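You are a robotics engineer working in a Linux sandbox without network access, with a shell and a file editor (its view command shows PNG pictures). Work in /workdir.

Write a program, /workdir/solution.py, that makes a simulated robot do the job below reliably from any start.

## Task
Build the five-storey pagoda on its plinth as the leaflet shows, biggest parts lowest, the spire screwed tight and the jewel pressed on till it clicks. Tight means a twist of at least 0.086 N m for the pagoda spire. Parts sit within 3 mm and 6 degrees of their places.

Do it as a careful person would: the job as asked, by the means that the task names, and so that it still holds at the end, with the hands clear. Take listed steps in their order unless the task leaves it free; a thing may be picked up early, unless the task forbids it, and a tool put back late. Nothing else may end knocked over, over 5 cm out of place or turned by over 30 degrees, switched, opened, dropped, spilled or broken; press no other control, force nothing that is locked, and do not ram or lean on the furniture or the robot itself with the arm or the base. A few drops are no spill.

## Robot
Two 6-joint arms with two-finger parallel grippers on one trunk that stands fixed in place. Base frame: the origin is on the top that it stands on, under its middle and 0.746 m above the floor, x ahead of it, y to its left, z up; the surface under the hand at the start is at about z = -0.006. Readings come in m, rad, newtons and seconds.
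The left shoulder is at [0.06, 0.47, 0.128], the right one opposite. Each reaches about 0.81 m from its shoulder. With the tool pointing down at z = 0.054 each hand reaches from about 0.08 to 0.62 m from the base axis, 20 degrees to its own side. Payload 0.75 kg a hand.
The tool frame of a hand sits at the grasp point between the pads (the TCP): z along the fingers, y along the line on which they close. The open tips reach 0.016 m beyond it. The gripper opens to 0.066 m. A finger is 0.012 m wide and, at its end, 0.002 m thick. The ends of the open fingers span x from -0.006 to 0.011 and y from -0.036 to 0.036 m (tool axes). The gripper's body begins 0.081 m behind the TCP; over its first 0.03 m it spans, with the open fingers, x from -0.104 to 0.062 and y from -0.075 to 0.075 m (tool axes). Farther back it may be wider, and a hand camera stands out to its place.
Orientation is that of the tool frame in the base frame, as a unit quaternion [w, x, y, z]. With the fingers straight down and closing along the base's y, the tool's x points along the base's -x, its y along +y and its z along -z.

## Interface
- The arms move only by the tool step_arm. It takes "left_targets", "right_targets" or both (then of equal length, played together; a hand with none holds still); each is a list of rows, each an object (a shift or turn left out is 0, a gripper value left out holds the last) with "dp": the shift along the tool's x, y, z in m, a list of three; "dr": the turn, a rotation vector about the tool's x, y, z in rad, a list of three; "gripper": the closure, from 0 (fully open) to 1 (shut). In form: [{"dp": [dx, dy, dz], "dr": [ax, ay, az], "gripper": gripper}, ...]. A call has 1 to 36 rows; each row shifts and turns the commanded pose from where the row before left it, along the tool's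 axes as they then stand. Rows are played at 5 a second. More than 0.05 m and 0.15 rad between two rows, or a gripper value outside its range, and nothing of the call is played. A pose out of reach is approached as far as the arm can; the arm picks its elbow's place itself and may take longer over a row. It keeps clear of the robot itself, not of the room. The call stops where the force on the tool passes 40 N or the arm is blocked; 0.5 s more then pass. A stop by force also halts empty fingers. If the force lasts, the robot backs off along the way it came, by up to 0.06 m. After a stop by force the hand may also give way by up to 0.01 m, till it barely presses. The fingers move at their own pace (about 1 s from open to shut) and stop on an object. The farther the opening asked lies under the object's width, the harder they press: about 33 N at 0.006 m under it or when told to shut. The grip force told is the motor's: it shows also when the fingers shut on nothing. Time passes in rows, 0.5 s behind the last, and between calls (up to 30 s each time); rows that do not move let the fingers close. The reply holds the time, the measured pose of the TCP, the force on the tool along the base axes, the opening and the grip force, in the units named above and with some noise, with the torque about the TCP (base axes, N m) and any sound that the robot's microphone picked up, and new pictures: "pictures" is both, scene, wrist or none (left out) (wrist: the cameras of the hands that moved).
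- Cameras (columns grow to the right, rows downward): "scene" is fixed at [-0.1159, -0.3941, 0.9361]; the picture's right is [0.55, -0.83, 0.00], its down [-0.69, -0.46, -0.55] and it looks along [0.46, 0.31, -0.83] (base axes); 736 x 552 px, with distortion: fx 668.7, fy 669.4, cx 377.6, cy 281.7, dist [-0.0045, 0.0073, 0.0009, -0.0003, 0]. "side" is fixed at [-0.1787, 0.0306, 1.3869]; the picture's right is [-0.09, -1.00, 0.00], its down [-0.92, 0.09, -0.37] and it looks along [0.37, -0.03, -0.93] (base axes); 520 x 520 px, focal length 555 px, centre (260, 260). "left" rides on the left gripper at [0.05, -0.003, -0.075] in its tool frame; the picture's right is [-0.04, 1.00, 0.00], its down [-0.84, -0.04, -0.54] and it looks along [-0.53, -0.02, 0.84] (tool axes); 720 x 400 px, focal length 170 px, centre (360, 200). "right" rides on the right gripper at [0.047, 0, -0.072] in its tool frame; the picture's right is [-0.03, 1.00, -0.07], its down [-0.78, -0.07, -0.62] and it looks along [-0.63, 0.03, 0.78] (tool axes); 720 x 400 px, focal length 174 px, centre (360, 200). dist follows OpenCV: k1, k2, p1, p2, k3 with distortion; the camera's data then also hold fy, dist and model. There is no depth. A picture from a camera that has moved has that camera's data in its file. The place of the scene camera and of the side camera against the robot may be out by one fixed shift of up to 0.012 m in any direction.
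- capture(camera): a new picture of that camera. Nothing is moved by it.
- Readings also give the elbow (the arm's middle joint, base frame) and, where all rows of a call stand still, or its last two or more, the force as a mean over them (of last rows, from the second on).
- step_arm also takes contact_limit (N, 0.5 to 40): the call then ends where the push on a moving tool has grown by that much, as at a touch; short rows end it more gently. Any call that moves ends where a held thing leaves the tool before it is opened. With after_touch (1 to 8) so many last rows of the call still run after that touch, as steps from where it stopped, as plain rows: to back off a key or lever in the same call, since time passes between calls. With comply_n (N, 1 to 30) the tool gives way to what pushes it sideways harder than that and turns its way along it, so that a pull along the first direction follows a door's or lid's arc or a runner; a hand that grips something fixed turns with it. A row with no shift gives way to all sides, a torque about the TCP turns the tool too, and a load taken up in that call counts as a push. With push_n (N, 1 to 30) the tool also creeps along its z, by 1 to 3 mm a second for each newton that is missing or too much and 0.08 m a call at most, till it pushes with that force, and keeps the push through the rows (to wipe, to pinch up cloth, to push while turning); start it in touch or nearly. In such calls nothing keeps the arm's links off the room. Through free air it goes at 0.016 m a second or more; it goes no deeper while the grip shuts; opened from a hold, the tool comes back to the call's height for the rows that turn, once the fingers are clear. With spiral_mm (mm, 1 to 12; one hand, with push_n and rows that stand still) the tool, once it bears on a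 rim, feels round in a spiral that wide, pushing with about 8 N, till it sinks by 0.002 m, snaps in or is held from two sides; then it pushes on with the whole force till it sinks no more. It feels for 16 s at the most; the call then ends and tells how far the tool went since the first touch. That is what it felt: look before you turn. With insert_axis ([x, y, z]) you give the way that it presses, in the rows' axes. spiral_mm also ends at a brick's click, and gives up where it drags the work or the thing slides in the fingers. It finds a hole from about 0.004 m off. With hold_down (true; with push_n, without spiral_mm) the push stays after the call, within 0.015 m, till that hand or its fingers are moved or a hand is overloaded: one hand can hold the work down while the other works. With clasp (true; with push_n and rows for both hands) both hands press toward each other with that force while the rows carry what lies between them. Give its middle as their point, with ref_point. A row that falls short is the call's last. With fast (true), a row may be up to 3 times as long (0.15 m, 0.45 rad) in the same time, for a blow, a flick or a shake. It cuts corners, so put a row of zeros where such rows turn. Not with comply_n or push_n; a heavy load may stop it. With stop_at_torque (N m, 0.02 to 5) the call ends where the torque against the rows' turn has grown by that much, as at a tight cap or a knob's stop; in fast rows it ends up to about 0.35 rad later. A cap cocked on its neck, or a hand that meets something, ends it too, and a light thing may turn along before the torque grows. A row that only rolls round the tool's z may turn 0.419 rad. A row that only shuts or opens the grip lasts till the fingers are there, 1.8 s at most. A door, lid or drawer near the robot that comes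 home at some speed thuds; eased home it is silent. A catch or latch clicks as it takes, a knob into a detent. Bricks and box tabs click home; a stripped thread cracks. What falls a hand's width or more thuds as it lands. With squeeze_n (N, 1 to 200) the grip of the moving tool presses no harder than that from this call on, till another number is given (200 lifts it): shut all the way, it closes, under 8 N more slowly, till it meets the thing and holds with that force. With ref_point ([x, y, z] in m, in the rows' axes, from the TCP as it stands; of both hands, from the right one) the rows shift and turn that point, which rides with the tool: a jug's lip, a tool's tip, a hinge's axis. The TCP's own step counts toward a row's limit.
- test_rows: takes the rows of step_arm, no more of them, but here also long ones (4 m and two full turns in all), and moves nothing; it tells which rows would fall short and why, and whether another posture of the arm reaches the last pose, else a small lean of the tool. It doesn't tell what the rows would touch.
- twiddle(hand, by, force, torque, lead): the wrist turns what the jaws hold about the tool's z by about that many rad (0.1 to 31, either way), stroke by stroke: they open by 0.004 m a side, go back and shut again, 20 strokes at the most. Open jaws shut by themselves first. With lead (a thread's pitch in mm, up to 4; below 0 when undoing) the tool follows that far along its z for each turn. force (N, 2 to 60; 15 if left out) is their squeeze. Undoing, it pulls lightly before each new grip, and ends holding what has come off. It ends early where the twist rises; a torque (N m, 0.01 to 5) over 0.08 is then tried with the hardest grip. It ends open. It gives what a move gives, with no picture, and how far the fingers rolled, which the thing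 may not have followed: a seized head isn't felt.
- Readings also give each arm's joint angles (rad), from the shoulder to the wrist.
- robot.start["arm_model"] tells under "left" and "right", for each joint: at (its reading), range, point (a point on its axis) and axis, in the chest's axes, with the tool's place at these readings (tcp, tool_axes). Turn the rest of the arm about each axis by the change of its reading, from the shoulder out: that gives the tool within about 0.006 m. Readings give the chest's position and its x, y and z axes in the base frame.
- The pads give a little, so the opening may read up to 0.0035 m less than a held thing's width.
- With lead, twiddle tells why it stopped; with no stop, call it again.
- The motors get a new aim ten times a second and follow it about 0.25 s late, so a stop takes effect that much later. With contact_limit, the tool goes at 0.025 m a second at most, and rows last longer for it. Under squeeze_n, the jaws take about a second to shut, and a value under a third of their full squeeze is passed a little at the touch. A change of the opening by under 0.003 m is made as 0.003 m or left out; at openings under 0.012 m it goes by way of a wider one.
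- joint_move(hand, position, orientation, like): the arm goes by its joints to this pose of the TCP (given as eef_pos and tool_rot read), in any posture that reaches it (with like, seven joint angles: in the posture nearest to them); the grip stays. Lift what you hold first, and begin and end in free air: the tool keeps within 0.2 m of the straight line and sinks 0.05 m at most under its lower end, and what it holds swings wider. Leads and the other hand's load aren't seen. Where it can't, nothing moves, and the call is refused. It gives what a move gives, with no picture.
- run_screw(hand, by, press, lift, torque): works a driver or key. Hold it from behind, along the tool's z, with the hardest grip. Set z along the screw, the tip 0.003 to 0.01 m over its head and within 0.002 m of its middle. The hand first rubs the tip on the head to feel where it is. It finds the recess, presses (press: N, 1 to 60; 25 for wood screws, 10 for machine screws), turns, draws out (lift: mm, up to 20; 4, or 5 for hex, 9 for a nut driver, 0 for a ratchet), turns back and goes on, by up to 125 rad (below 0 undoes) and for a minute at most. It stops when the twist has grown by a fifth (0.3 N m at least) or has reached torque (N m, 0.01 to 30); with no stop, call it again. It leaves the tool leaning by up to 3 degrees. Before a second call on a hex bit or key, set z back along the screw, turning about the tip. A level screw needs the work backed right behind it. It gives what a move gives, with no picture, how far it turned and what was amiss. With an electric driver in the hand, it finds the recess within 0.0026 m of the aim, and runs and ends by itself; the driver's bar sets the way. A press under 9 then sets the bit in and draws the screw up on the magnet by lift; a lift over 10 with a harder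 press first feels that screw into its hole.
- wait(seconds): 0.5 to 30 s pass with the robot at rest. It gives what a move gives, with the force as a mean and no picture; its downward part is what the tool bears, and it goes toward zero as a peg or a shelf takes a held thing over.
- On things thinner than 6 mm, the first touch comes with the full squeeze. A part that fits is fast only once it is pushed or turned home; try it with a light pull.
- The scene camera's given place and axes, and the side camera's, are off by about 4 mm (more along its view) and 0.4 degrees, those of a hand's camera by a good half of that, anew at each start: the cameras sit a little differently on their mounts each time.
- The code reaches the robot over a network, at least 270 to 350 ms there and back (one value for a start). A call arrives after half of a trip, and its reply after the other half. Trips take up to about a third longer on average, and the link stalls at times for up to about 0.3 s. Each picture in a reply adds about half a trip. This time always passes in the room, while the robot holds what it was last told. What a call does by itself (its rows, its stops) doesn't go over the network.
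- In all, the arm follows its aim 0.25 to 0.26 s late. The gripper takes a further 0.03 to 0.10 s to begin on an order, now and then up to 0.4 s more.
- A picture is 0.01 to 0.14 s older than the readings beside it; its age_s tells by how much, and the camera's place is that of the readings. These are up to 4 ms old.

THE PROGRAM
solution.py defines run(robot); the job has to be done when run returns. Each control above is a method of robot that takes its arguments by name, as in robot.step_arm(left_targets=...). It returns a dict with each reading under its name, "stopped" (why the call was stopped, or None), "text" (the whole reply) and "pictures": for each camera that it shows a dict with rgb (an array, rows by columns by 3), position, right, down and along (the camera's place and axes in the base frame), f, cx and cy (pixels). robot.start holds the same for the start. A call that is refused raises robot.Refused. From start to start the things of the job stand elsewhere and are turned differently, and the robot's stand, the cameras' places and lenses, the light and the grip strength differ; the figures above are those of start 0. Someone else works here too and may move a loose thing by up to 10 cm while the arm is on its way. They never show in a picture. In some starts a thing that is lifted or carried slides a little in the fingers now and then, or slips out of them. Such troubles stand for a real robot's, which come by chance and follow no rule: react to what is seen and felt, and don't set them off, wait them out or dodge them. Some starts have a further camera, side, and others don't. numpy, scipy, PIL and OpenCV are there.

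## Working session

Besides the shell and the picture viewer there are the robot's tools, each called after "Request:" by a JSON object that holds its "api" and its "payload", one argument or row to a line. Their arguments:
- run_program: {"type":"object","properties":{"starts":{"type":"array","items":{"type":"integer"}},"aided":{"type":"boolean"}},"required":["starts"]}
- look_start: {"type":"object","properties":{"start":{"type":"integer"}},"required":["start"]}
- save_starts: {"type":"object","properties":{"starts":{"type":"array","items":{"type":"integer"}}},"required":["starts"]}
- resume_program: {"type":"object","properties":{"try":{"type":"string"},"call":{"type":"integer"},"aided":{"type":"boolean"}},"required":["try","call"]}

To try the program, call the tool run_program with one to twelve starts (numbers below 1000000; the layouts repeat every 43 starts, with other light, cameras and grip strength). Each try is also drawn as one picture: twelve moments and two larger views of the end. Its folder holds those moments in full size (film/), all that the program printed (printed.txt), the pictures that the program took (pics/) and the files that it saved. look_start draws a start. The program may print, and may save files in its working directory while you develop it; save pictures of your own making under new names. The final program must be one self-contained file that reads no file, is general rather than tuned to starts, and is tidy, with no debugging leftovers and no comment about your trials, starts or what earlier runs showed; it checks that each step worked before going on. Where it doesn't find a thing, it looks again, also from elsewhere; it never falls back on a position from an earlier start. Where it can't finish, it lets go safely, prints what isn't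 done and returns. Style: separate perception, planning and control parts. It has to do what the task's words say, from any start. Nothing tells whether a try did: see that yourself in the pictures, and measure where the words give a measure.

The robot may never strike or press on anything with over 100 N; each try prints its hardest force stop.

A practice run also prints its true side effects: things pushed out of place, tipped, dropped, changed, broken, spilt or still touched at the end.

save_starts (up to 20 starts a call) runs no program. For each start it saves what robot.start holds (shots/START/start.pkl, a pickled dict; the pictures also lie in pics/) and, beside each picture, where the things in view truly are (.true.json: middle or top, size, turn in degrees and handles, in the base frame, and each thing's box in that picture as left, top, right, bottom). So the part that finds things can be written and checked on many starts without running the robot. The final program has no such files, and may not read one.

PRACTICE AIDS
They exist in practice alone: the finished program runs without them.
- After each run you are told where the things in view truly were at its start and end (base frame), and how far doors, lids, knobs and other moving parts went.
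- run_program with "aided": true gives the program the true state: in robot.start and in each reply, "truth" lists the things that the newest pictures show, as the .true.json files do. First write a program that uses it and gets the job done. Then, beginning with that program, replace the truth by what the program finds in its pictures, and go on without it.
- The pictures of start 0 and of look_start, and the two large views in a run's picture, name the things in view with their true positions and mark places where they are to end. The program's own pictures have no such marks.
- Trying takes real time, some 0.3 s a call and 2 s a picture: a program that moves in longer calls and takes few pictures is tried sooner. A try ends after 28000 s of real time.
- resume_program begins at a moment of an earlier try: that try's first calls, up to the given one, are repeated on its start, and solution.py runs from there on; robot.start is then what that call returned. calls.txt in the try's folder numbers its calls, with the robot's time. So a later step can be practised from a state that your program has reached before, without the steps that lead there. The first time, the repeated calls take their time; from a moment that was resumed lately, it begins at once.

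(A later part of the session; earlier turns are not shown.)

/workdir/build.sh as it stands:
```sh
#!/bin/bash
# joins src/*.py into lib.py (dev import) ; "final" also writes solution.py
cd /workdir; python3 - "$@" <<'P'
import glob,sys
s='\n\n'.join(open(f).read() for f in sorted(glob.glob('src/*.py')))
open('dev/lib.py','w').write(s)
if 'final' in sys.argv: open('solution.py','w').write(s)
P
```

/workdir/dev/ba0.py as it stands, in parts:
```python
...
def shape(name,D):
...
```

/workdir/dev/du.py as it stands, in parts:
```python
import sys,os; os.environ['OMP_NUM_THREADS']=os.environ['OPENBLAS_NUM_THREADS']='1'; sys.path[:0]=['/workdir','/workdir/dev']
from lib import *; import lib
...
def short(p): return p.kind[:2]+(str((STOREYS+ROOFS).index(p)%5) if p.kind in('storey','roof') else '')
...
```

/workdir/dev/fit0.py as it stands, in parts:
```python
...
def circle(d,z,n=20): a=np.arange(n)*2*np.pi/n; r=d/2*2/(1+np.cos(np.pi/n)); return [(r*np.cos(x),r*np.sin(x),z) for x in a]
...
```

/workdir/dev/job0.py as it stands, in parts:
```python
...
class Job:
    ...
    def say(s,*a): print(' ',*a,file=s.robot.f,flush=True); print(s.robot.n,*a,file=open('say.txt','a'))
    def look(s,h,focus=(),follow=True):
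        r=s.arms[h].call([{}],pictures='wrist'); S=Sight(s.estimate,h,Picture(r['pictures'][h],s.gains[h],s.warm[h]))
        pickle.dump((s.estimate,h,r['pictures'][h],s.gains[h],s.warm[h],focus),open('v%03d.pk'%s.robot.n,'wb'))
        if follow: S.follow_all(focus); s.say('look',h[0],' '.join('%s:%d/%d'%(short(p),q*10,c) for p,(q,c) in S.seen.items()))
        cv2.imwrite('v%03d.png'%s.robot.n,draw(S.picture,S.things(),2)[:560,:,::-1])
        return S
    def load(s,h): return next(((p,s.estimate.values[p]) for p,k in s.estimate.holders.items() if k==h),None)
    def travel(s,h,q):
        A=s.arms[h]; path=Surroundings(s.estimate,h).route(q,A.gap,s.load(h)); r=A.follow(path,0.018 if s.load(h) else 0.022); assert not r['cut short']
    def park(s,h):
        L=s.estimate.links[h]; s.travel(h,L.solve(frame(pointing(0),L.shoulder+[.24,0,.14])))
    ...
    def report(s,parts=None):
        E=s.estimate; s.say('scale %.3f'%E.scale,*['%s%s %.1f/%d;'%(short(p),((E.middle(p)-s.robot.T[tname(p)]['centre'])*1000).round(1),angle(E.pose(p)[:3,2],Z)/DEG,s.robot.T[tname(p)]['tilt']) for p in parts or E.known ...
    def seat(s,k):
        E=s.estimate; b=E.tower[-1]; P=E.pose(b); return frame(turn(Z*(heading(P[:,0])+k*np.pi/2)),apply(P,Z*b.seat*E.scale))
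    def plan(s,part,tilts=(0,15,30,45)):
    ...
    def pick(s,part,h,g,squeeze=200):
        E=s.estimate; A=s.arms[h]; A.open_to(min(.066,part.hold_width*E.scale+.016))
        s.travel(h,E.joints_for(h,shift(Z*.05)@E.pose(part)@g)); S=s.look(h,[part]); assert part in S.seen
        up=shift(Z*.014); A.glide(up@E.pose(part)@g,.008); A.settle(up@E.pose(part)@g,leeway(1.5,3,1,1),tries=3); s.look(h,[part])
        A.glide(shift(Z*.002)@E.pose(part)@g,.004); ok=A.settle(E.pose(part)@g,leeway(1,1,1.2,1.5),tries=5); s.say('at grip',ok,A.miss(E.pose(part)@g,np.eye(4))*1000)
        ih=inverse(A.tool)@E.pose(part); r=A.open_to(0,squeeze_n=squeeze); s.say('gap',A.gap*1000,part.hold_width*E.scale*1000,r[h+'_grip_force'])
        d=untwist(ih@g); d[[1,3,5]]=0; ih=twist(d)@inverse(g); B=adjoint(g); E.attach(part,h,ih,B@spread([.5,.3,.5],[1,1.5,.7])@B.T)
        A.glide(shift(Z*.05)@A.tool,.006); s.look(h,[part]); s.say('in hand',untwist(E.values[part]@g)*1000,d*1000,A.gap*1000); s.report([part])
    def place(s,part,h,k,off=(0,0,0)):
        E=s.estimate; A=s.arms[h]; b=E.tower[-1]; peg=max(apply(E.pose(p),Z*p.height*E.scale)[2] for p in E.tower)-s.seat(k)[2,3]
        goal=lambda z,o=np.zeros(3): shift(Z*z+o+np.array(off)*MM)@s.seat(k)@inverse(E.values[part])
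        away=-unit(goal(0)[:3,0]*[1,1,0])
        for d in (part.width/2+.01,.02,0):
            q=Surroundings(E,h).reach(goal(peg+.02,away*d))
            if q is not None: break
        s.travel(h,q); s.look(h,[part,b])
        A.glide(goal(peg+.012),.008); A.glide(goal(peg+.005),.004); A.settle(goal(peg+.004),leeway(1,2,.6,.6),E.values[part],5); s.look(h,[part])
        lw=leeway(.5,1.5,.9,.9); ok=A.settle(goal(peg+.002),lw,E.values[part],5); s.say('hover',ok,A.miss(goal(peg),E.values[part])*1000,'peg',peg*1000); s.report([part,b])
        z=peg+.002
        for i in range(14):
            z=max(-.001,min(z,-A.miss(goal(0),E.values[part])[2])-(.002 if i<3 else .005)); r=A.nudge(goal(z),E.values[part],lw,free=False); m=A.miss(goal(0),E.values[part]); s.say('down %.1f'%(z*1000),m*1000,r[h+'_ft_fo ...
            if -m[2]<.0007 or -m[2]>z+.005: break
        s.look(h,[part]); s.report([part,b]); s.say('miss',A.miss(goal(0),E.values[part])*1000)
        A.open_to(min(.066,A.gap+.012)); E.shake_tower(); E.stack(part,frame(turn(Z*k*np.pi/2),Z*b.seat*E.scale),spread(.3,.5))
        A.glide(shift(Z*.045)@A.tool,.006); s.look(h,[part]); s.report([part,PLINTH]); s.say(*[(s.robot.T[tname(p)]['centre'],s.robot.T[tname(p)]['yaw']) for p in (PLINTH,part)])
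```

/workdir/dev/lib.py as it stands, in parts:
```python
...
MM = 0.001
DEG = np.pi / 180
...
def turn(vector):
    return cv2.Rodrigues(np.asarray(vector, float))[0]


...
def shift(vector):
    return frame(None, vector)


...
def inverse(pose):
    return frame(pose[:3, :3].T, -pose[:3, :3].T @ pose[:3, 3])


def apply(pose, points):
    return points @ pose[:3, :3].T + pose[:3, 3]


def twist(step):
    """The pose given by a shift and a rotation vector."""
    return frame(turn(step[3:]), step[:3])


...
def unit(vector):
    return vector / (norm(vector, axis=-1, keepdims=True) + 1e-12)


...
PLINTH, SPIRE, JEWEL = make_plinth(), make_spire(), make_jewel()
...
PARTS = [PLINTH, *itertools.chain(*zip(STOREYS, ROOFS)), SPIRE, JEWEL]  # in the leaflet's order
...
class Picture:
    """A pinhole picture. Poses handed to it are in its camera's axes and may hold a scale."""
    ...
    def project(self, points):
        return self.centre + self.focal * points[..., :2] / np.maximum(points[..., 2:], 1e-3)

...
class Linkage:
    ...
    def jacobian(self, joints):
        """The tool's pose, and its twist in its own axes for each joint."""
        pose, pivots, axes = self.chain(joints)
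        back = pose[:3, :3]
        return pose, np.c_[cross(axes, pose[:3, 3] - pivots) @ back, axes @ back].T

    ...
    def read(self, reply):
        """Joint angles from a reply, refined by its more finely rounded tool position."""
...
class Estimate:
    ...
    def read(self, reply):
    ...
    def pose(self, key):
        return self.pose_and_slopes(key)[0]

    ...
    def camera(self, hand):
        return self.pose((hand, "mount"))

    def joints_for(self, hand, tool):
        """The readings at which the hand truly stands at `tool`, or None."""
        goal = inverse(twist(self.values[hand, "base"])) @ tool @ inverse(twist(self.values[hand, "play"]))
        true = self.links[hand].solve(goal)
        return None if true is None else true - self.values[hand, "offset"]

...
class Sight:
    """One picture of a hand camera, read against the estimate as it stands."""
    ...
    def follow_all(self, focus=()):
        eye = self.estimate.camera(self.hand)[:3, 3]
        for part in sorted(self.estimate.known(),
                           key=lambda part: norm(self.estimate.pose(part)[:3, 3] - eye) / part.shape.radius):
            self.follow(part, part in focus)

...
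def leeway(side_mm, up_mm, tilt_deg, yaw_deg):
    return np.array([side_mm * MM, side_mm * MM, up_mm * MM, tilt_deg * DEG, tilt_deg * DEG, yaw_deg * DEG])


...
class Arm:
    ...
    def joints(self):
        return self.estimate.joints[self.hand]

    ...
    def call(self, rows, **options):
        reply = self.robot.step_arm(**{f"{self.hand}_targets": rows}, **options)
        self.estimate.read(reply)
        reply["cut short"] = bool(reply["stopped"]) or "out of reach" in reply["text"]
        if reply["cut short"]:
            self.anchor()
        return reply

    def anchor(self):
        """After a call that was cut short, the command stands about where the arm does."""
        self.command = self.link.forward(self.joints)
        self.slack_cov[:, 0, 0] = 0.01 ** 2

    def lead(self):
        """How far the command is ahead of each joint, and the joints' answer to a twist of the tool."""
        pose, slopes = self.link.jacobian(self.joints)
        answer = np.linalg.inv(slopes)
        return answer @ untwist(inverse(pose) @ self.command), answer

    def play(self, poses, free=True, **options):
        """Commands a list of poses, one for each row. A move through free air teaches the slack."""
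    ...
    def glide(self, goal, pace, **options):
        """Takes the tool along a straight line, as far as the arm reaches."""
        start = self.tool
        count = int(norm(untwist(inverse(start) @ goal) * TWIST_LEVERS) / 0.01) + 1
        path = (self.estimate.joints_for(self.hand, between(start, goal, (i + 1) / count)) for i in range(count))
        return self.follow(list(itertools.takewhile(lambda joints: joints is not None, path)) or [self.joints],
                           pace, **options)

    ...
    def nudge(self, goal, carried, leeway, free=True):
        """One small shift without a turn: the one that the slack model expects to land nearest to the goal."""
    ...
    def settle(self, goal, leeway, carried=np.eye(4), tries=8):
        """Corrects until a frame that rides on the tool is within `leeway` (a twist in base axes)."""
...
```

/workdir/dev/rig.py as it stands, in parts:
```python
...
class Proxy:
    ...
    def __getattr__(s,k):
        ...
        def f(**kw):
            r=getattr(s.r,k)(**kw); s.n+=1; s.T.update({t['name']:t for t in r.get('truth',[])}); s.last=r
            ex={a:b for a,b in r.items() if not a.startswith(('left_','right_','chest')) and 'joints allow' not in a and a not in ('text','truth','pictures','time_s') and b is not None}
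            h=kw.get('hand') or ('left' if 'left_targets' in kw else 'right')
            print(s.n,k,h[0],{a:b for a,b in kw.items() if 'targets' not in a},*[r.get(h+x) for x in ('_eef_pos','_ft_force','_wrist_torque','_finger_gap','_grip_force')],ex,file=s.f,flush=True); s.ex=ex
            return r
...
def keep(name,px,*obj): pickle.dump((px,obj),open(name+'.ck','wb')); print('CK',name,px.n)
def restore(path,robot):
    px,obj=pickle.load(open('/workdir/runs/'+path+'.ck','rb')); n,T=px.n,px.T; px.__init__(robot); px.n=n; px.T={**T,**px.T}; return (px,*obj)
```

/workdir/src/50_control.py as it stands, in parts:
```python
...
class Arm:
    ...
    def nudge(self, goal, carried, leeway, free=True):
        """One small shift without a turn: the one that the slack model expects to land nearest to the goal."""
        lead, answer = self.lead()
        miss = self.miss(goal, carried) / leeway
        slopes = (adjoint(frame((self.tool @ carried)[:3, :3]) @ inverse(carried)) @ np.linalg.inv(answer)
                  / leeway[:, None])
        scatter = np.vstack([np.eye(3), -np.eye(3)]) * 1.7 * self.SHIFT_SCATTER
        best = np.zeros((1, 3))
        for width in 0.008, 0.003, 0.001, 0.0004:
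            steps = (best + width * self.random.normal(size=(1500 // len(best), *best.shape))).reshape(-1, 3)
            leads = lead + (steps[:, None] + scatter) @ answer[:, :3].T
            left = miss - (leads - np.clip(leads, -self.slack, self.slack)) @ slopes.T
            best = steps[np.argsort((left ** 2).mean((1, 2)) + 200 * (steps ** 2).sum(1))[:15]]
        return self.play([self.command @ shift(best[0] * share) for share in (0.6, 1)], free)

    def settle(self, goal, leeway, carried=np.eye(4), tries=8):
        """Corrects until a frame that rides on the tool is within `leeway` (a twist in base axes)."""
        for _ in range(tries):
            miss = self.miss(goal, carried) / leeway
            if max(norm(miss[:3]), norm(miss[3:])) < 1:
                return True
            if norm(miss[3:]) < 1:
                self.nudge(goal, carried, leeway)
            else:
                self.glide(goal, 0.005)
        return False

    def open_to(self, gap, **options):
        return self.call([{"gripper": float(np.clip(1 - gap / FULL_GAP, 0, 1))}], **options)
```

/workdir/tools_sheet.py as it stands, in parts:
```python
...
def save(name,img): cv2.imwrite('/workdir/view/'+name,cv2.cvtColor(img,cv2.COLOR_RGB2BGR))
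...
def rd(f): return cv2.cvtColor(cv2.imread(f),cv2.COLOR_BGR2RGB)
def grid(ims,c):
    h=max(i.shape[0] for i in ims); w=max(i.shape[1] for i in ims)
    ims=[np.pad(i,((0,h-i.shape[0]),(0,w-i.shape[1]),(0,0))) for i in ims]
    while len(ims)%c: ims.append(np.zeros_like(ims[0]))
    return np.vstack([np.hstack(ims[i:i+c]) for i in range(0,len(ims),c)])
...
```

View /workdir/runs/013_start0/film.png

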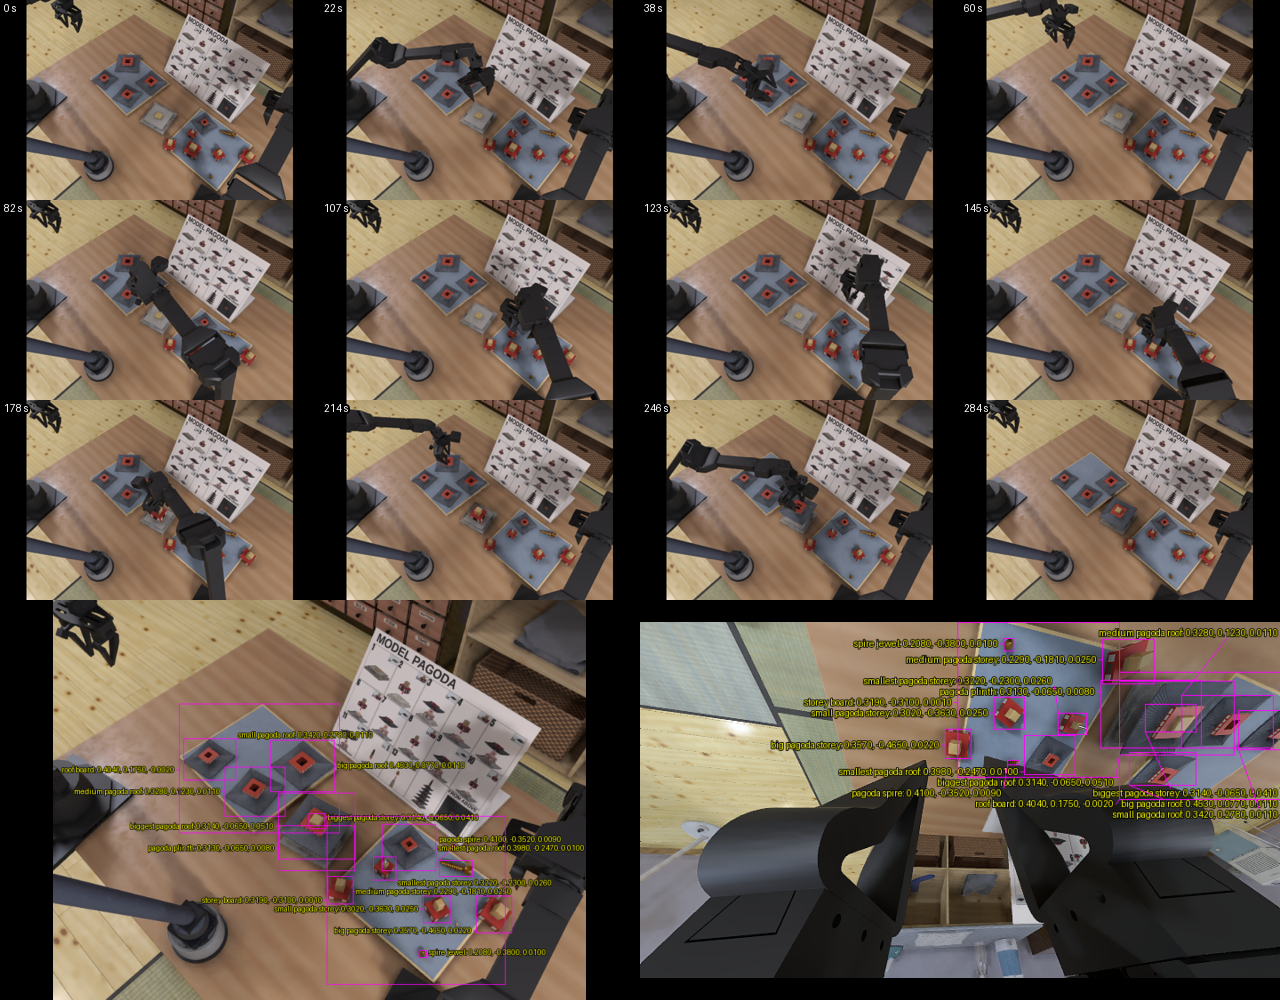

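```bash
cd /workdir && python3 - <<'P'
import sys; sys.path.insert(0,'dev')
from du import *
ims=[]
for n in (49,53,60,63):
    im=rd('runs/013_start0/v%03d.png'%n); ims.append(im[0:480,420:1020])
save('a.png',grid(ims,2))
P
sed -n '/^5[0-9] /p;/^6[0-3] /p' runs/013_start0/trace.txt | cut -c1-200
```

```text
50 step_arm r {} [0.3096, -0.0616, 0.0738] [2.5, 5.2, -1.1] [-0.07, 0.03, 0.0] 0.023 33.1 {}
51 step_arm r {} [0.3109, -0.0619, 0.0742] [2.2, 4.6, -1.0] [-0.07, 0.05, -0.01] 0.023 32.8 {}
52 step_arm r {} [0.3113, -0.0615, 0.0742] [1.9, 2.6, -0.7] [-0.09, 0.07, -0.02] 0.023 32.5 {}
53 step_arm r {'pictures': 'wrist'} [0.3113, -0.0615, 0.0742] [1.9, 3.4, -0.6] [-0.11, 0.03, 0.03] 0.023 32.9 {}
54 step_arm r {} [0.3114, -0.0615, 0.0734] [2.9, 3.5, -0.2] [-0.09, 0.03, 0.01] 0.023 33.3 {}
55 step_arm r {} [0.3109, -0.0609, 0.0732] [1.1, 3.0, -0.9] [-0.06, -0.01, 0.01] 0.023 33.6 {}
56 step_arm r {} [0.311, -0.0607, 0.0715] [1.9, 3.1, -0.2] [-0.1, 0.05, -0.02] 0.023 33.0 {}
57 step_arm r {} [0.311, -0.0608, 0.0696] [1.9, 0.9, 0.1] [-0.08, 0.01, 0.0] 0.023 33.0 {}
58 step_arm r {} [0.3113, -0.0603, 0.0699] [-2.1, -2.1, -0.3] [-0.04, 0.0, -0.01] 0.023 33.2 {}
59 step_arm r {} [0.3123, -0.058, 0.0693] [0.4, 2.6, 11.9] [-0.31, 0.15, -0.01] 0.0232 33.2 {}
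60 step_arm r {'pictures': 'wrist'} [0.3123, -0.058, 0.0693] [1.7, 3.0, 12.0] [-0.27, 0.22, -0.01] 0.0232 33.1 {}
61 step_arm r {} [0.3109, -0.0605, 0.0648] [0.2, 0.3, 0.9] [-0.06, 0.05, 0.01] 0.0352 0.1 {}
62 step_arm r {} [0.3113, -0.0599, 0.1106] [0.0, 0.6, -2.2] [0.09, -0.02, 0.01] 0.0352 0.0 {}
63 step_arm r {'pictures': 'wrist'} [0.3113, -0.0599, 0.1107] [1.1, 0.7, -2.2] [0.12, -0.05, 0.01] 0.0352 0.2 {}
```

View /workdir/view/a.png

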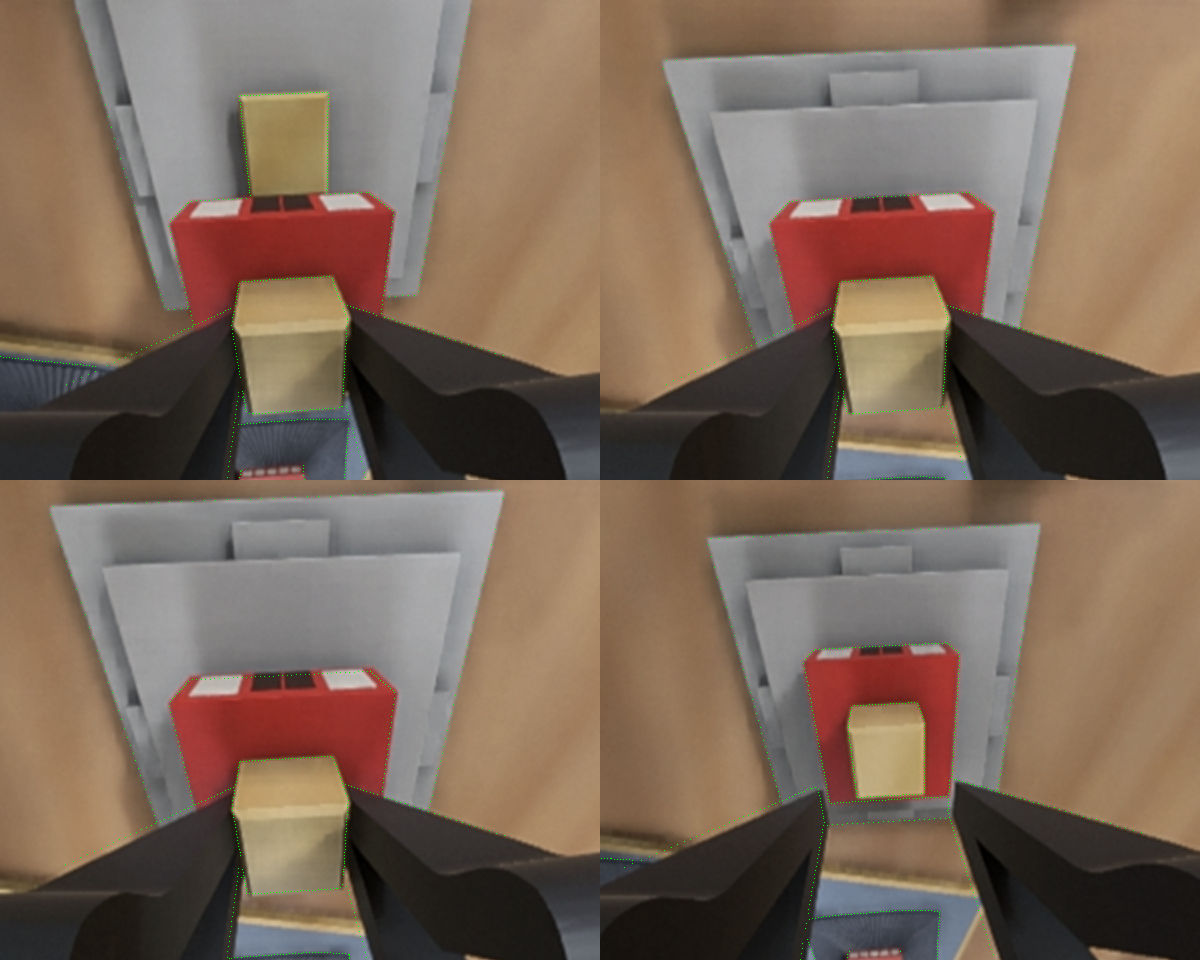

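```bash
cd /workdir && cat > dev/pk.py <<'P'
from du import *
def pk(run,n):
    E,h,sh,g,w,f=pickle.load(open(glob.glob('/workdir/runs/%s*/v%03d.pk'%(run,n))[0],'rb')); return Sight(E,h,Picture(sh,g,w)),f
P
python3 - <<'P'
import sys; sys.path.insert(0,'dev')
from pk import *
ims=[]
for n in (8,10,23,25,27,49):
    S,f=pk('013',n); S.follow_all(); E=S.estimate
    M=inverse(E.camera(S.hand))@E.pose(PLINTH)@E.sized
    u=S.picture.project(apply(M,PLINTH.shape.corners[2])); c=u.mean(0); w=np.ptp(u,axis=0).max()*1.4; z=380/w
    im=cv2.warpAffine(np.clip((S.picture.rgb-40)*1.6,0,255).astype(np.uint8),np.c_[np.eye(2)*z,190-c*z],(380,380),flags=cv2.INTER_CUBIC)
    for v in (u-c)*z+190: cv2.circle(im,tuple(v.round().astype(int)),1,(255,0,0),-1)
    ims.append(im)
save('a.png',grid(ims,3))
P
```

```text
(no output)
```

View /workdir/view/a.png

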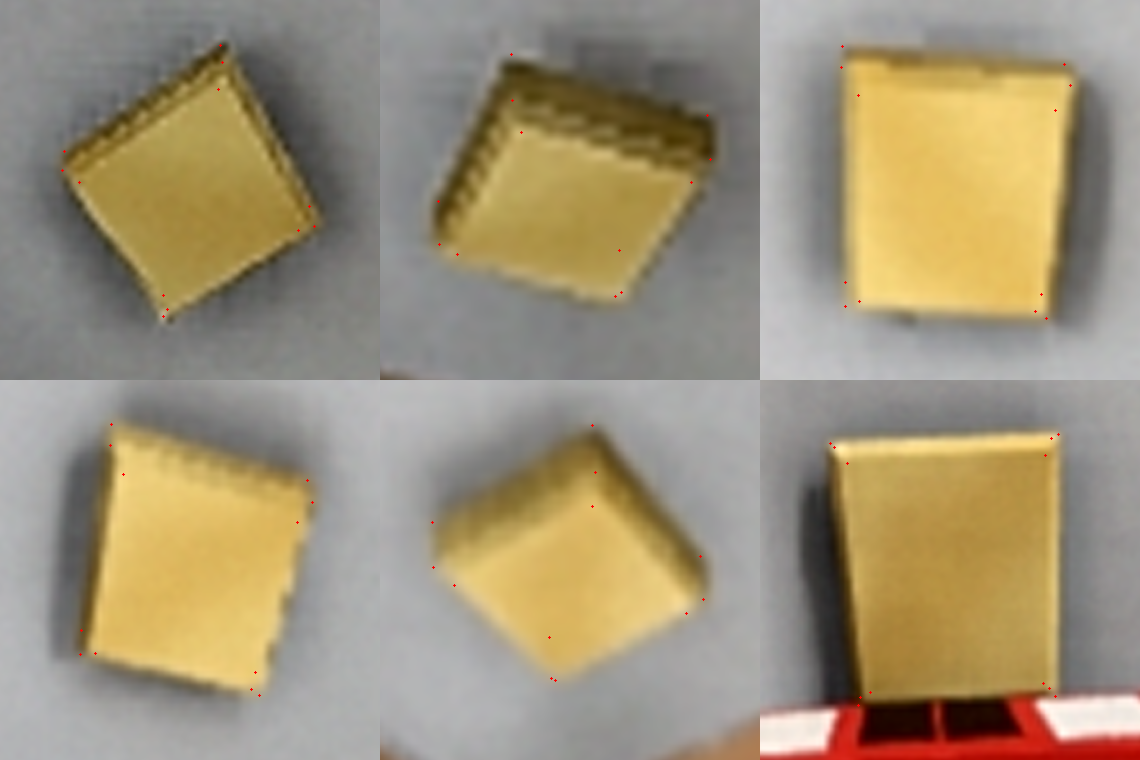

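```bash
cd /workdir && cat > solution.py <<'P'
import sys; sys.path.insert(0,'/workdir/dev')
from job0 import *
def run(robot):
    px,J,h,g,k=restore('013_start0/pick_st0',robot); s=J; part=PARTS[1]
    E=s.estimate; A=s.arms[h]; b=E.tower[-1]; peg=.0096
    goal=lambda z,o=(0,0): shift(Z*z+np.r_[o,0]*MM)@s.seat(k)@inverse(E.values[part])
    miss=lambda: -A.miss(goal(0),E.values[part])*1000
    away=-unit(goal(0)[:3,0]*[1,1,0]); s.travel(h,E.joints_for(h,goal(.03,away[:2]*36))); s.look(h,[part,b]); A.glide(goal(.016),.006); s.look(h,[part])
    lw=leeway(.4,1,.9,.9); D=[]
    def hover(o):
        A.glide(shift(Z*(.017-miss()[2]*MM))@A.tool,.004); A.glide(goal(.013,o),.004); return A.settle(goal(.0115,o),lw,E.values[part],6)
    # stiffness: press on the peg's top
    hover((6,0)); rng=np.random.default_rng(1); q0=A.joints.copy(); c0=A.command.copy()
    for i in range(24):
        d=np.r_[rng.normal(size=2)*.003,.005+rng.uniform(0,.007),rng.normal(size=3)*.012]
        r=A.play([c0@twist(d)]*4,False); pose,Jc=A.link.jacobian(A.joints); R=pose[:3,:3]
        D.append((A.lead()[0],Jc.T@np.r_[R.T@r[h+'_mean force'],R.T@r[h+'_wrist_torque']],A.joints,r[h+'_mean force'],miss()))
    pickle.dump(D,open('D.pk','wb')); s.look(h,[part,b]); s.report([part,b])
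    for o in [(0,0),(1,0),(-1,0),(0,1),(0,-1),(2,0),(-2,0),(0,2),(0,-2)]:
        ok=hover(o); s.say('TRY',o,ok,miss())
        for z in (10,8.5,7,6):
            r=A.nudge(goal(z*MM,o),E.values[part],lw,free=False); s.say('   ',z,miss(),r[h+'_ft_force'])
    for o in [(3,0),(-2,-2)]:
        hover(o); r=A.call([{}]*3,push_n=8,spiral_mm=5); s.say('SPIRAL',o,miss(),r[h+'_ft_force'],px.ex,r['time_s']); A.anchor()
    s.look(h,[part,b]); s.report([part,b])
P
```

```text
(no output)
```

Request:
{"api": "resume_program", "payload": {
  "try": "013_start0",
  "call": 46,
  "aided": true
}}

```text
start 0: the program ran to its end; ended at 397 s after 136 calls; force stops 0; side effects: pagoda storey is still touched; picture: runs/014_start0/film.png
truly, at the start (base frame, m): pagoda plinth middle [0.313, -0.065, 0.008], turned -89.0 degrees; biggest pagoda storey middle [0.258, -0.268, 0.028], turned -180.0 degrees; biggest pagoda roof middle [0.491, 0.251, 0.011], turned -149.0 degrees; big pagoda storey middle [0.357, -0.465, 0.022], turned -5.0 degrees; big pagoda roof middle [0.453, 0.077, 0.011], turned 79.0 degrees; medium pagoda storey middle [0.229, -0.181, 0.025], turned -161.0 degrees; medium pagoda roof middle [0.328, 0.123, 0.011], turned 92.0 degrees; small pagoda storey middle [0.302, -0.363, 0.025], turned -31.0 degrees; small pagoda roof middle [0.342, 0.278, 0.011], turned -4.0 degrees; smallest pagoda storey middle [0.322, -0.23, 0.026], turned -98.0 degrees; smallest pagoda roof middle [0.398, -0.247, 0.01], turned 67.0 degrees; pagoda spire middle [0.41, -0.352, 0.009], turned -177.0 degrees; spire jewel middle [0.208, -0.38, 0.01], turned 172.0 degrees; storey board middle [0.319, -0.31, 0.001], turned -99.0 degrees; roof board middle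 [0.404, 0.175, -0.002], turned -103.0 degrees
truly, at the end (base frame, m): pagoda plinth middle [0.321, -0.07, 0.008], turned -88.0 degrees; biggest pagoda storey middle [0.321, -0.07, 0.041], turned -88.0 degrees; biggest pagoda roof middle [0.491, 0.251, 0.011], turned -149.0 degrees; big pagoda storey middle [0.357, -0.465, 0.022], turned -5.0 degrees; big pagoda roof middle [0.453, 0.077, 0.011], turned 79.0 degrees; medium pagoda storey middle [0.229, -0.181, 0.025], turned -161.0 degrees; medium pagoda roof middle [0.328, 0.123, 0.011], turned 92.0 degrees; small pagoda storey middle [0.302, -0.363, 0.025], turned -31.0 degrees; small pagoda roof middle [0.342, 0.278, 0.011], turned -4.0 degrees; smallest pagoda storey middle [0.322, -0.23, 0.026], turned -98.0 degrees; smallest pagoda roof middle [0.398, -0.247, 0.01], turned 67.0 degrees; pagoda spire middle [0.41, -0.352, 0.009], turned -177.0 degrees; storey board middle [0.319, -0.31, 0.001], turned -99.0 degrees; roof board middle [0.404, 0.175, -0.002], turned -103.0 degrees; pagoda leaflet middle [0.607, -0.155, 0.126], turned -102.0 degrees
```

```bash
cd /workdir && cut -c1-330 runs/014_start0/say.txt; python3 - <<'P'
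import sys; sys.path.insert(0,'dev')
from du import *
D=pickle.load(open('runs/014_start0/D.pk','rb'))
L=np.array([d[0] for d in D]); T=np.array([d[1] for d in D])
for d in D: print(d[3],d[4][:3].round(1))
for i in range(6):
    k,c=np.polyfit(L[:,i],-T[:,i],1); print(i,'K %.1f off %.3f res %.3f sd lead %.4f'%(k,c,np.std(-T[:,i]-k*L[:,i]-c),L[:,i].std()), 1/np.polyfit(-T[:,i],L[:,i],1)[0])
P
```

```text
49 look r pl:9/19 st0:7/3 ro1:7/4 ro2:9/2 ro3:8/0
51 look r pl:10/2 st0:6/0 ro2:9/1 ro3:8/0
84 look r pl:10/4 st0:6/4 ro2:9/0 ro3:9/0
84 scale 0.993 st0[ 0.1 -3.1  4. ] 0.9/1; pl[ 0.5 -3.3  5.7] 0.0/0;
91 TRY (0, 0) True [ 0.24 -0.2  12.13  4.09  2.39  3.95]
92     10 [ 0.18 -0.64  9.54  6.02  1.84  1.04] [2.4, 4.5, -1.1]
93     8.5 [ 0.55 -0.05  9.51  8.36  0.29  1.08] [1.9, 3.5, -0.3]
94     7 [ 0.54 -0.05  7.29 10.5  -1.14  1.13] [2.8, 2.8, -0.2]
95     6 [-0.27  0.29  6.05 12.61 -0.66  1.52] [1.9, 4.3, 0.1]
103 TRY (1, 0) False [ 1.05 -0.05 11.79 -1.56  5.17 -0.46]
104     10 [ 0.77 -0.31  9.45 -5.43  7.83 -0.39] [-1.3, -4.0, -0.4]
105     8.5 [ 1.3   0.28  9.35 -4.95  7.17 -0.42] [-1.7, -2.9, 0.0]
106     7 [ 1.18  0.24  7.17 -2.86  6.05 -0.42] [1.5, 1.6, 0.0]
107     6 [ 0.98 -0.03  6.94 -3.38  6.41 -0.39] [-2.3, -2.7, -0.6]
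110 TRY (-1, 0) True [-0.89  0.19 11.94  2.81 -4.29  0.89]
111     10 [-0.67  0.57 11.13  5.34 -5.98  1.  ] [1.4, 2.0, -1.3]
112     8.5 [-0.94  0.03  8.67  6.42 -6.48  0.82] [2.3, 2.1, -0.3]
113     7 [-0.31  1.08  8.54 10.49 -9.18  0.97] [1.5, 2.8, 0.0]
114     6 [ -0.55   0.27   6.07  10.23 -10.26   1.41] [1.7, 3.7, 0.4]
120 TRY (0, 1) True [ 0.07  1.35 11.57 -4.3   0.14 -6.31]
121     10 [-0.04  1.06 10.38 -3.57 -0.65 -6.19] [1.5, 1.7, -0.7]
122     8.5 [ 0.48  1.95  9.85  0.52 -3.06 -6.2 ] [0.4, 1.4, 0.9]
123     7 [-0.11  0.99  7.47 -0.55 -2.63 -6.03] [-0.7, 1.3, 0.5]
124     6 [-0.11  0.46  5.29 -4.11  0.28 -7.37] [-1.9, -2.1, -0.8]
131 TRY (0, -1) True [-0.05 -1.14 11.54  2.57  4.11  0.94]
132     10 [ 0.35 -0.44 10.65  5.93  2.03  0.74] [2.9, 2.9, 0.2]
133     8.5 [ 0.48 -0.36  9.88  7.16  1.02  0.96] [1.6, 3.0, -0.8]
134     7 [ 0.39 -0.53  7.78  9.06 -0.23  0.74] [2.0, 2.3, -0.3]
135     6 [ 0.3   0.08  6.27 13.2  -0.81  0.14] [2.7, 4.2, 1.6]
138 TRY (2, 0) True [ 2.2   0.13 11.93 -2.47  1.36 -0.38]
139     10 [ 2.09  0.27 10.23 -4.13  2.73 -0.06] [-1.7, -2.9, 0.1]
140     8.5 [ 2.57  0.51  9.11 -1.5   0.77 -0.38] [0.4, 0.8, 0.0]
141     7 [ 2.33  0.64  7.95 -0.25  0.25 -2.18] [1.7, 1.8, 3.0]
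142     6 [ 2.38  0.8   7.93  0.83 -0.57  0.12] [-0.2, 1.2, 7.2]
146 TRY (-2, 0) True [-2.13  0.19 11.73  1.1  -1.41  0.84]
147     10 [-1.71  1.11 11.    4.95 -3.61  0.95] [1.7, 3.0, -0.7]
148     8.5 [-1.63  1.12 10.23  5.58 -4.11  0.92] [1.3, 2.7, 0.0]
149     7 [-1.91  0.8   7.89  7.42 -5.27  1.07] [2.1, 3.0, 2.7]
150     6 [-1.93  0.81  7.94  9.36 -6.29  1.  ] [2.1, 2.9, 3.6]
158 TRY (0, 2) False [-0.02  2.54 11.44  1.93 -1.37 -4.74]
159     10 [ 0.26  2.53  9.79  1.18 -0.97 -3.4 ] [-0.6, -2.3, -0.1]
160     8.5 [ 0.52  3.09  8.41  1.95 -1.39 -3.3 ] [-1.6, -2.8, -0.6]
161     7 [ 0.81  3.98  7.82  4.74 -1.5  -1.79] [0.9, 1.4, 3.4]
162     6 [ 0.94  3.98  7.87  5.18 -1.42 -1.15] [0.9, 1.5, 4.9]
168 TRY (0, -2) True [-0.06 -1.98 11.87 -0.4  -0.02 -2.54]
169     10 [ 0.87 -0.73 11.09  6.09 -4.16 -3.1 ] [2.4, 2.3, -0.8]
170     8.5 [ 0.2  -1.58  9.05  5.29 -3.71 -4.56] [2.2, 3.2, -0.2]
171     7 [ 0.58 -1.06  7.58  8.57 -5.72 -4.67] [2.7, 3.0, 0.5]
172     6 [ 0.49 -0.35  6.55 11.51 -7.85 -3.64] [2.9, 5.5, 1.3]
178 SPIRAL (3, 0) [ 7.42 -3.14 -0.2  21.74 20.64  8.52] [-0.6, -0.6, 3.3] {'stopped': 'stopped in row 3 (right hand): it sank and bears again, or is held from two sides; the commanded pose is now the measured one', 'the right tool went since the first touch': [0.0037, -0.0067, -0.008], 'stopped in row 3 (right hand)': 'it sank a
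181 SPIRAL (-2, -2) [ 7.78 -4.11 -2.52 27.47 -3.52 13.31] [0.5, 1.4, 5.4] {'stopped': 'stopped in row 3 (right hand): it sank and bears again, or is held from two sides; the commanded pose is now the measured one', 'the right tool went since the first touch': [0.0092, -0.0051, -0.0097], 'stopped in row 3 (right hand)': 'it sank 
182 look r pl:9/296 ro2:9/1 ro3:8/0
182 scale 0.993 st0[ 0.3 -3.   2.2] 1.6/0; pl[-0.3 -3.8  5.6] 0.0/0;
[1.12, 1.61, -0.16] [ 3.3  0.  11. ]
[0.88, 1.42, 2.55] [3.3 2.5 8.4]
[-1.11, -0.78, 0.55] [3.3 2.5 8.4]
[-2.09, -3.22, -0.74] [4.6 2.1 8.9]
[-1.77, -3.14, -0.59] [8.3 8.8 9.4]
[2.07, 5.15, 5.98] [ 7.1 -0.2  8.8]
[-2.3, -3.19, -0.62] [ 8.   2.  12.7]
[-1.58, -2.44, -0.26] [ 7.4 -0.3 10. ]
[0.33, 0.57, -0.1] [ 4.1 -0.5  9.2]
[-0.17, 0.37, 7.03] [4.4 0.2 7.8]
[-1.87, -2.94, -0.7] [ 2.6 -2.   9. ]
[-0.57, -0.83, 0.02] [ 2.8 -1.7  9. ]
[0.52, 1.29, -0.64] [3.2 0.6 9.1]
[1.35, 1.96, 3.56] [2.8 2.3 8.1]
[0.9, 2.49, 0.12] [ 1.4 -0.7  8. ]
[-0.53, -0.09, 0.22] [ 1.  -2.8  8.4]
[-0.08, 0.18, -0.24] [3.2 0.6 8.3]
[2.0, 2.95, 3.67] [3.  1.3 8. ]
[2.94, 5.75, 1.2] [ 1.4 -1.   7.7]
[-1.22, -1.98, -0.78] [3.  0.  9.2]
[-2.06, -2.99, -0.96] [ 6.8 -5.3 11.1]
[-0.29, -1.64, 0.02] [ 2.9  3.2 10.9]
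[0.14, 0.12, 0.44] [3.1 3.5 9.7]
[0.91, 2.14, 4.58] [5.9 1.7 8.2]
0 K 17.1 off -0.093 res 0.139 sd lead 0.0035 110.95757154942169
1 K -115.3 off 1.510 res 0.890 sd lead 0.0055 -346.60862645249705
2 K 165.2 off -0.352 res 0.806 sd lead 0.0059 276.71363203837024
3 K 21.2 off -0.005 res 0.071 sd lead 0.0038 37.88753593438818
4 K 13.3 off 0.022 res 0.550 sd lead 0.0055 755.5704623704298
5 K -0.5 off 0.003 res 0.024 sd lead 0.0040 -71.28026047802169
```

```bash
cd /workdir
python3 - <<'P'
s=open('src/50_control.py').read()
old=s[s.index("        scatter = np.vstack([np.eye(3), -np.eye(3)])"):s.index("    def settle")]
new='''        chance = self.random.normal(size=(12, 15))
        chance = np.vstack([chance, -chance])
        bands = np.einsum("jab,njb->nja", np.linalg.cholesky(self.slack_cov), chance[:, 3:].reshape(-1, 6, 2))
        lead = lead + bands[..., 0] + chance[:, :3] * self.SHIFT_SCATTER @ answer[:, :3].T
        slack, best = np.abs(self.slack + bands[..., 1]), np.zeros((1, 3))
        for width in 0.008, 0.003, 0.001, 0.0004:
            steps = (best + width * self.random.normal(size=(1000 // len(best), *best.shape))).reshape(-1, 3)
            leads = lead + (steps @ answer[:, :3].T)[:, None]
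            left = miss - (leads - np.clip(leads, -slack, slack)) @ slopes.T
            best = steps[np.argsort((left ** 2).mean((1, 2)) + 200 * (steps ** 2).sum(1))[:10]]
        return self.play([self.command @ shift(best[0] * share) for share in (0.6, 1)], free)

'''
s=s.replace(old,new); open('src/50_control.py','w').write(s)
s=open('dev/job0.py').read()
old=s[s.index("        lw=leeway(.5,1.5,.9,.9)"):s.index("        A.open_to(min(.066,A.gap+.012))")]
new='''        s.lower(h,part,goal,peg)
'''
s=s.replace(old,new)
s+='''    def lower(s,h,part,goal,peg):
        E=s.estimate; A=s.arms[h]; miss=lambda: -A.miss(goal(0),E.values[part])
        lw=leeway(.5,1.5,.9,.9); ok=A.settle(goal(peg+.002),lw,E.values[part],5); s.say('hover',ok,miss()*1000,'peg',peg*1000); s.report([part,E.tower[-1]])
        f0=s.robot.last[h+'_ft_force'][2]; offs=[np.zeros(3)]*2+[turn(Z*a*DEG)@X*r*MM for r in (1.3,2.4) for a in range(0,360,60)]; o=0
        for i in range(30):
            z=miss()[2]; inn=z<peg-.004
            r=A.nudge(goal(max(-.0015,z-(.006 if inn else .002)),offs[o]),E.values[part],leeway(.5,.8,1.2,1.2),free=bool(z>peg+.001)); m=miss(); f=r[h+'_ft_force'][2]-f0; s.say('down',o,m*1000,r[h+'_ft_force'])
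            if m[2]<0 or (f>2 and m[2]<.002): break
            if f>1.8 and z-m[2]<.0007: o=min(o+1,len(offs)-1)
        s.look(h,[part]); s.report([part,E.tower[-1]]); s.say('miss',miss()*1000)
'''
open('dev/job0.py','w').write(s)
P
./build.sh; cat > solution.py <<'P'
import sys; sys.path.insert(0,'/workdir/dev')
from job0 import *
def run(robot):
    px,J=restore('013_start0/ro0',robot)
    for p in PARTS[3:11]:
        h,g,k,t=J.plan(p); J.say('PLAN',p.name,h,k,t); J.pick(p,h,g); J.place(p,h,k); J.park(h); keep(short(p),px,J)
P
```

```text
(no output)
```

Request:
{"api": "resume_program", "payload": {
  "try": "013_start0",
  "call": 104,
  "aided": true
}}

```text
start 0: the program ran to its end; ended at 921 s after 300 calls; force stops 0; side effects: none; picture: runs/015_start0/film.png
truly, at the start (base frame, m): pagoda plinth middle [0.313, -0.065, 0.008], turned -89.0 degrees; biggest pagoda storey middle [0.258, -0.268, 0.028], turned -180.0 degrees; biggest pagoda roof middle [0.491, 0.251, 0.011], turned -149.0 degrees; big pagoda storey middle [0.357, -0.465, 0.022], turned -5.0 degrees; big pagoda roof middle [0.453, 0.077, 0.011], turned 79.0 degrees; medium pagoda storey middle [0.229, -0.181, 0.025], turned -161.0 degrees; medium pagoda roof middle [0.328, 0.123, 0.011], turned 92.0 degrees; small pagoda storey middle [0.302, -0.363, 0.025], turned -31.0 degrees; small pagoda roof middle [0.342, 0.278, 0.011], turned -4.0 degrees; smallest pagoda storey middle [0.322, -0.23, 0.026], turned -98.0 degrees; smallest pagoda roof middle [0.398, -0.247, 0.01], turned 67.0 degrees; pagoda spire middle [0.41, -0.352, 0.009], turned -177.0 degrees; spire jewel middle [0.208, -0.38, 0.01], turned 172.0 degrees; storey board middle [0.319,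 -0.31, 0.001], turned -99.0 degrees; roof board middle [0.404, 0.175, -0.002], turned -103.0 degrees
truly, at the end (base frame, m): pagoda plinth middle [0.313, -0.065, 0.008], turned -89.0 degrees; biggest pagoda storey middle [0.314, -0.065, 0.041], turned -88.0 degrees; biggest pagoda roof middle [0.314, -0.065, 0.051], turned -178.0 degrees; big pagoda storey middle [0.314, -0.065, 0.084], turned 92.0 degrees; big pagoda roof middle [0.314, -0.064, 0.09], turned 2.0 degrees; medium pagoda storey middle [0.314, -0.065, 0.123], turned -88.0 degrees; medium pagoda roof middle [0.314, -0.065, 0.129], turned 92.0 degrees; small pagoda storey middle [0.314, -0.065, 0.162], turned 2.0 degrees; small pagoda roof middle [0.314, -0.065, 0.167], turned -87.0 degrees; smallest pagoda storey middle [0.314, -0.065, 0.202], turned 3.0 degrees; smallest pagoda roof middle [0.314, -0.065, 0.206], turned 93.0 degrees; pagoda spire middle [0.41, -0.352, 0.009], turned -177.0 degrees; spire jewel middle [0.208, -0.38, 0.01], turned 172.0 degrees; storey board middle [0.319, -0.31, 0.001], turned -99.0 degrees; roof board middle [0.404, 0.175, -0.002], turned -103.0 degrees
CK st1 132
CK ro1 192
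CK st2 222
CK ro2 259
CK st3 290
CK ro3 337
CK st4 369
CK ro4 404
```

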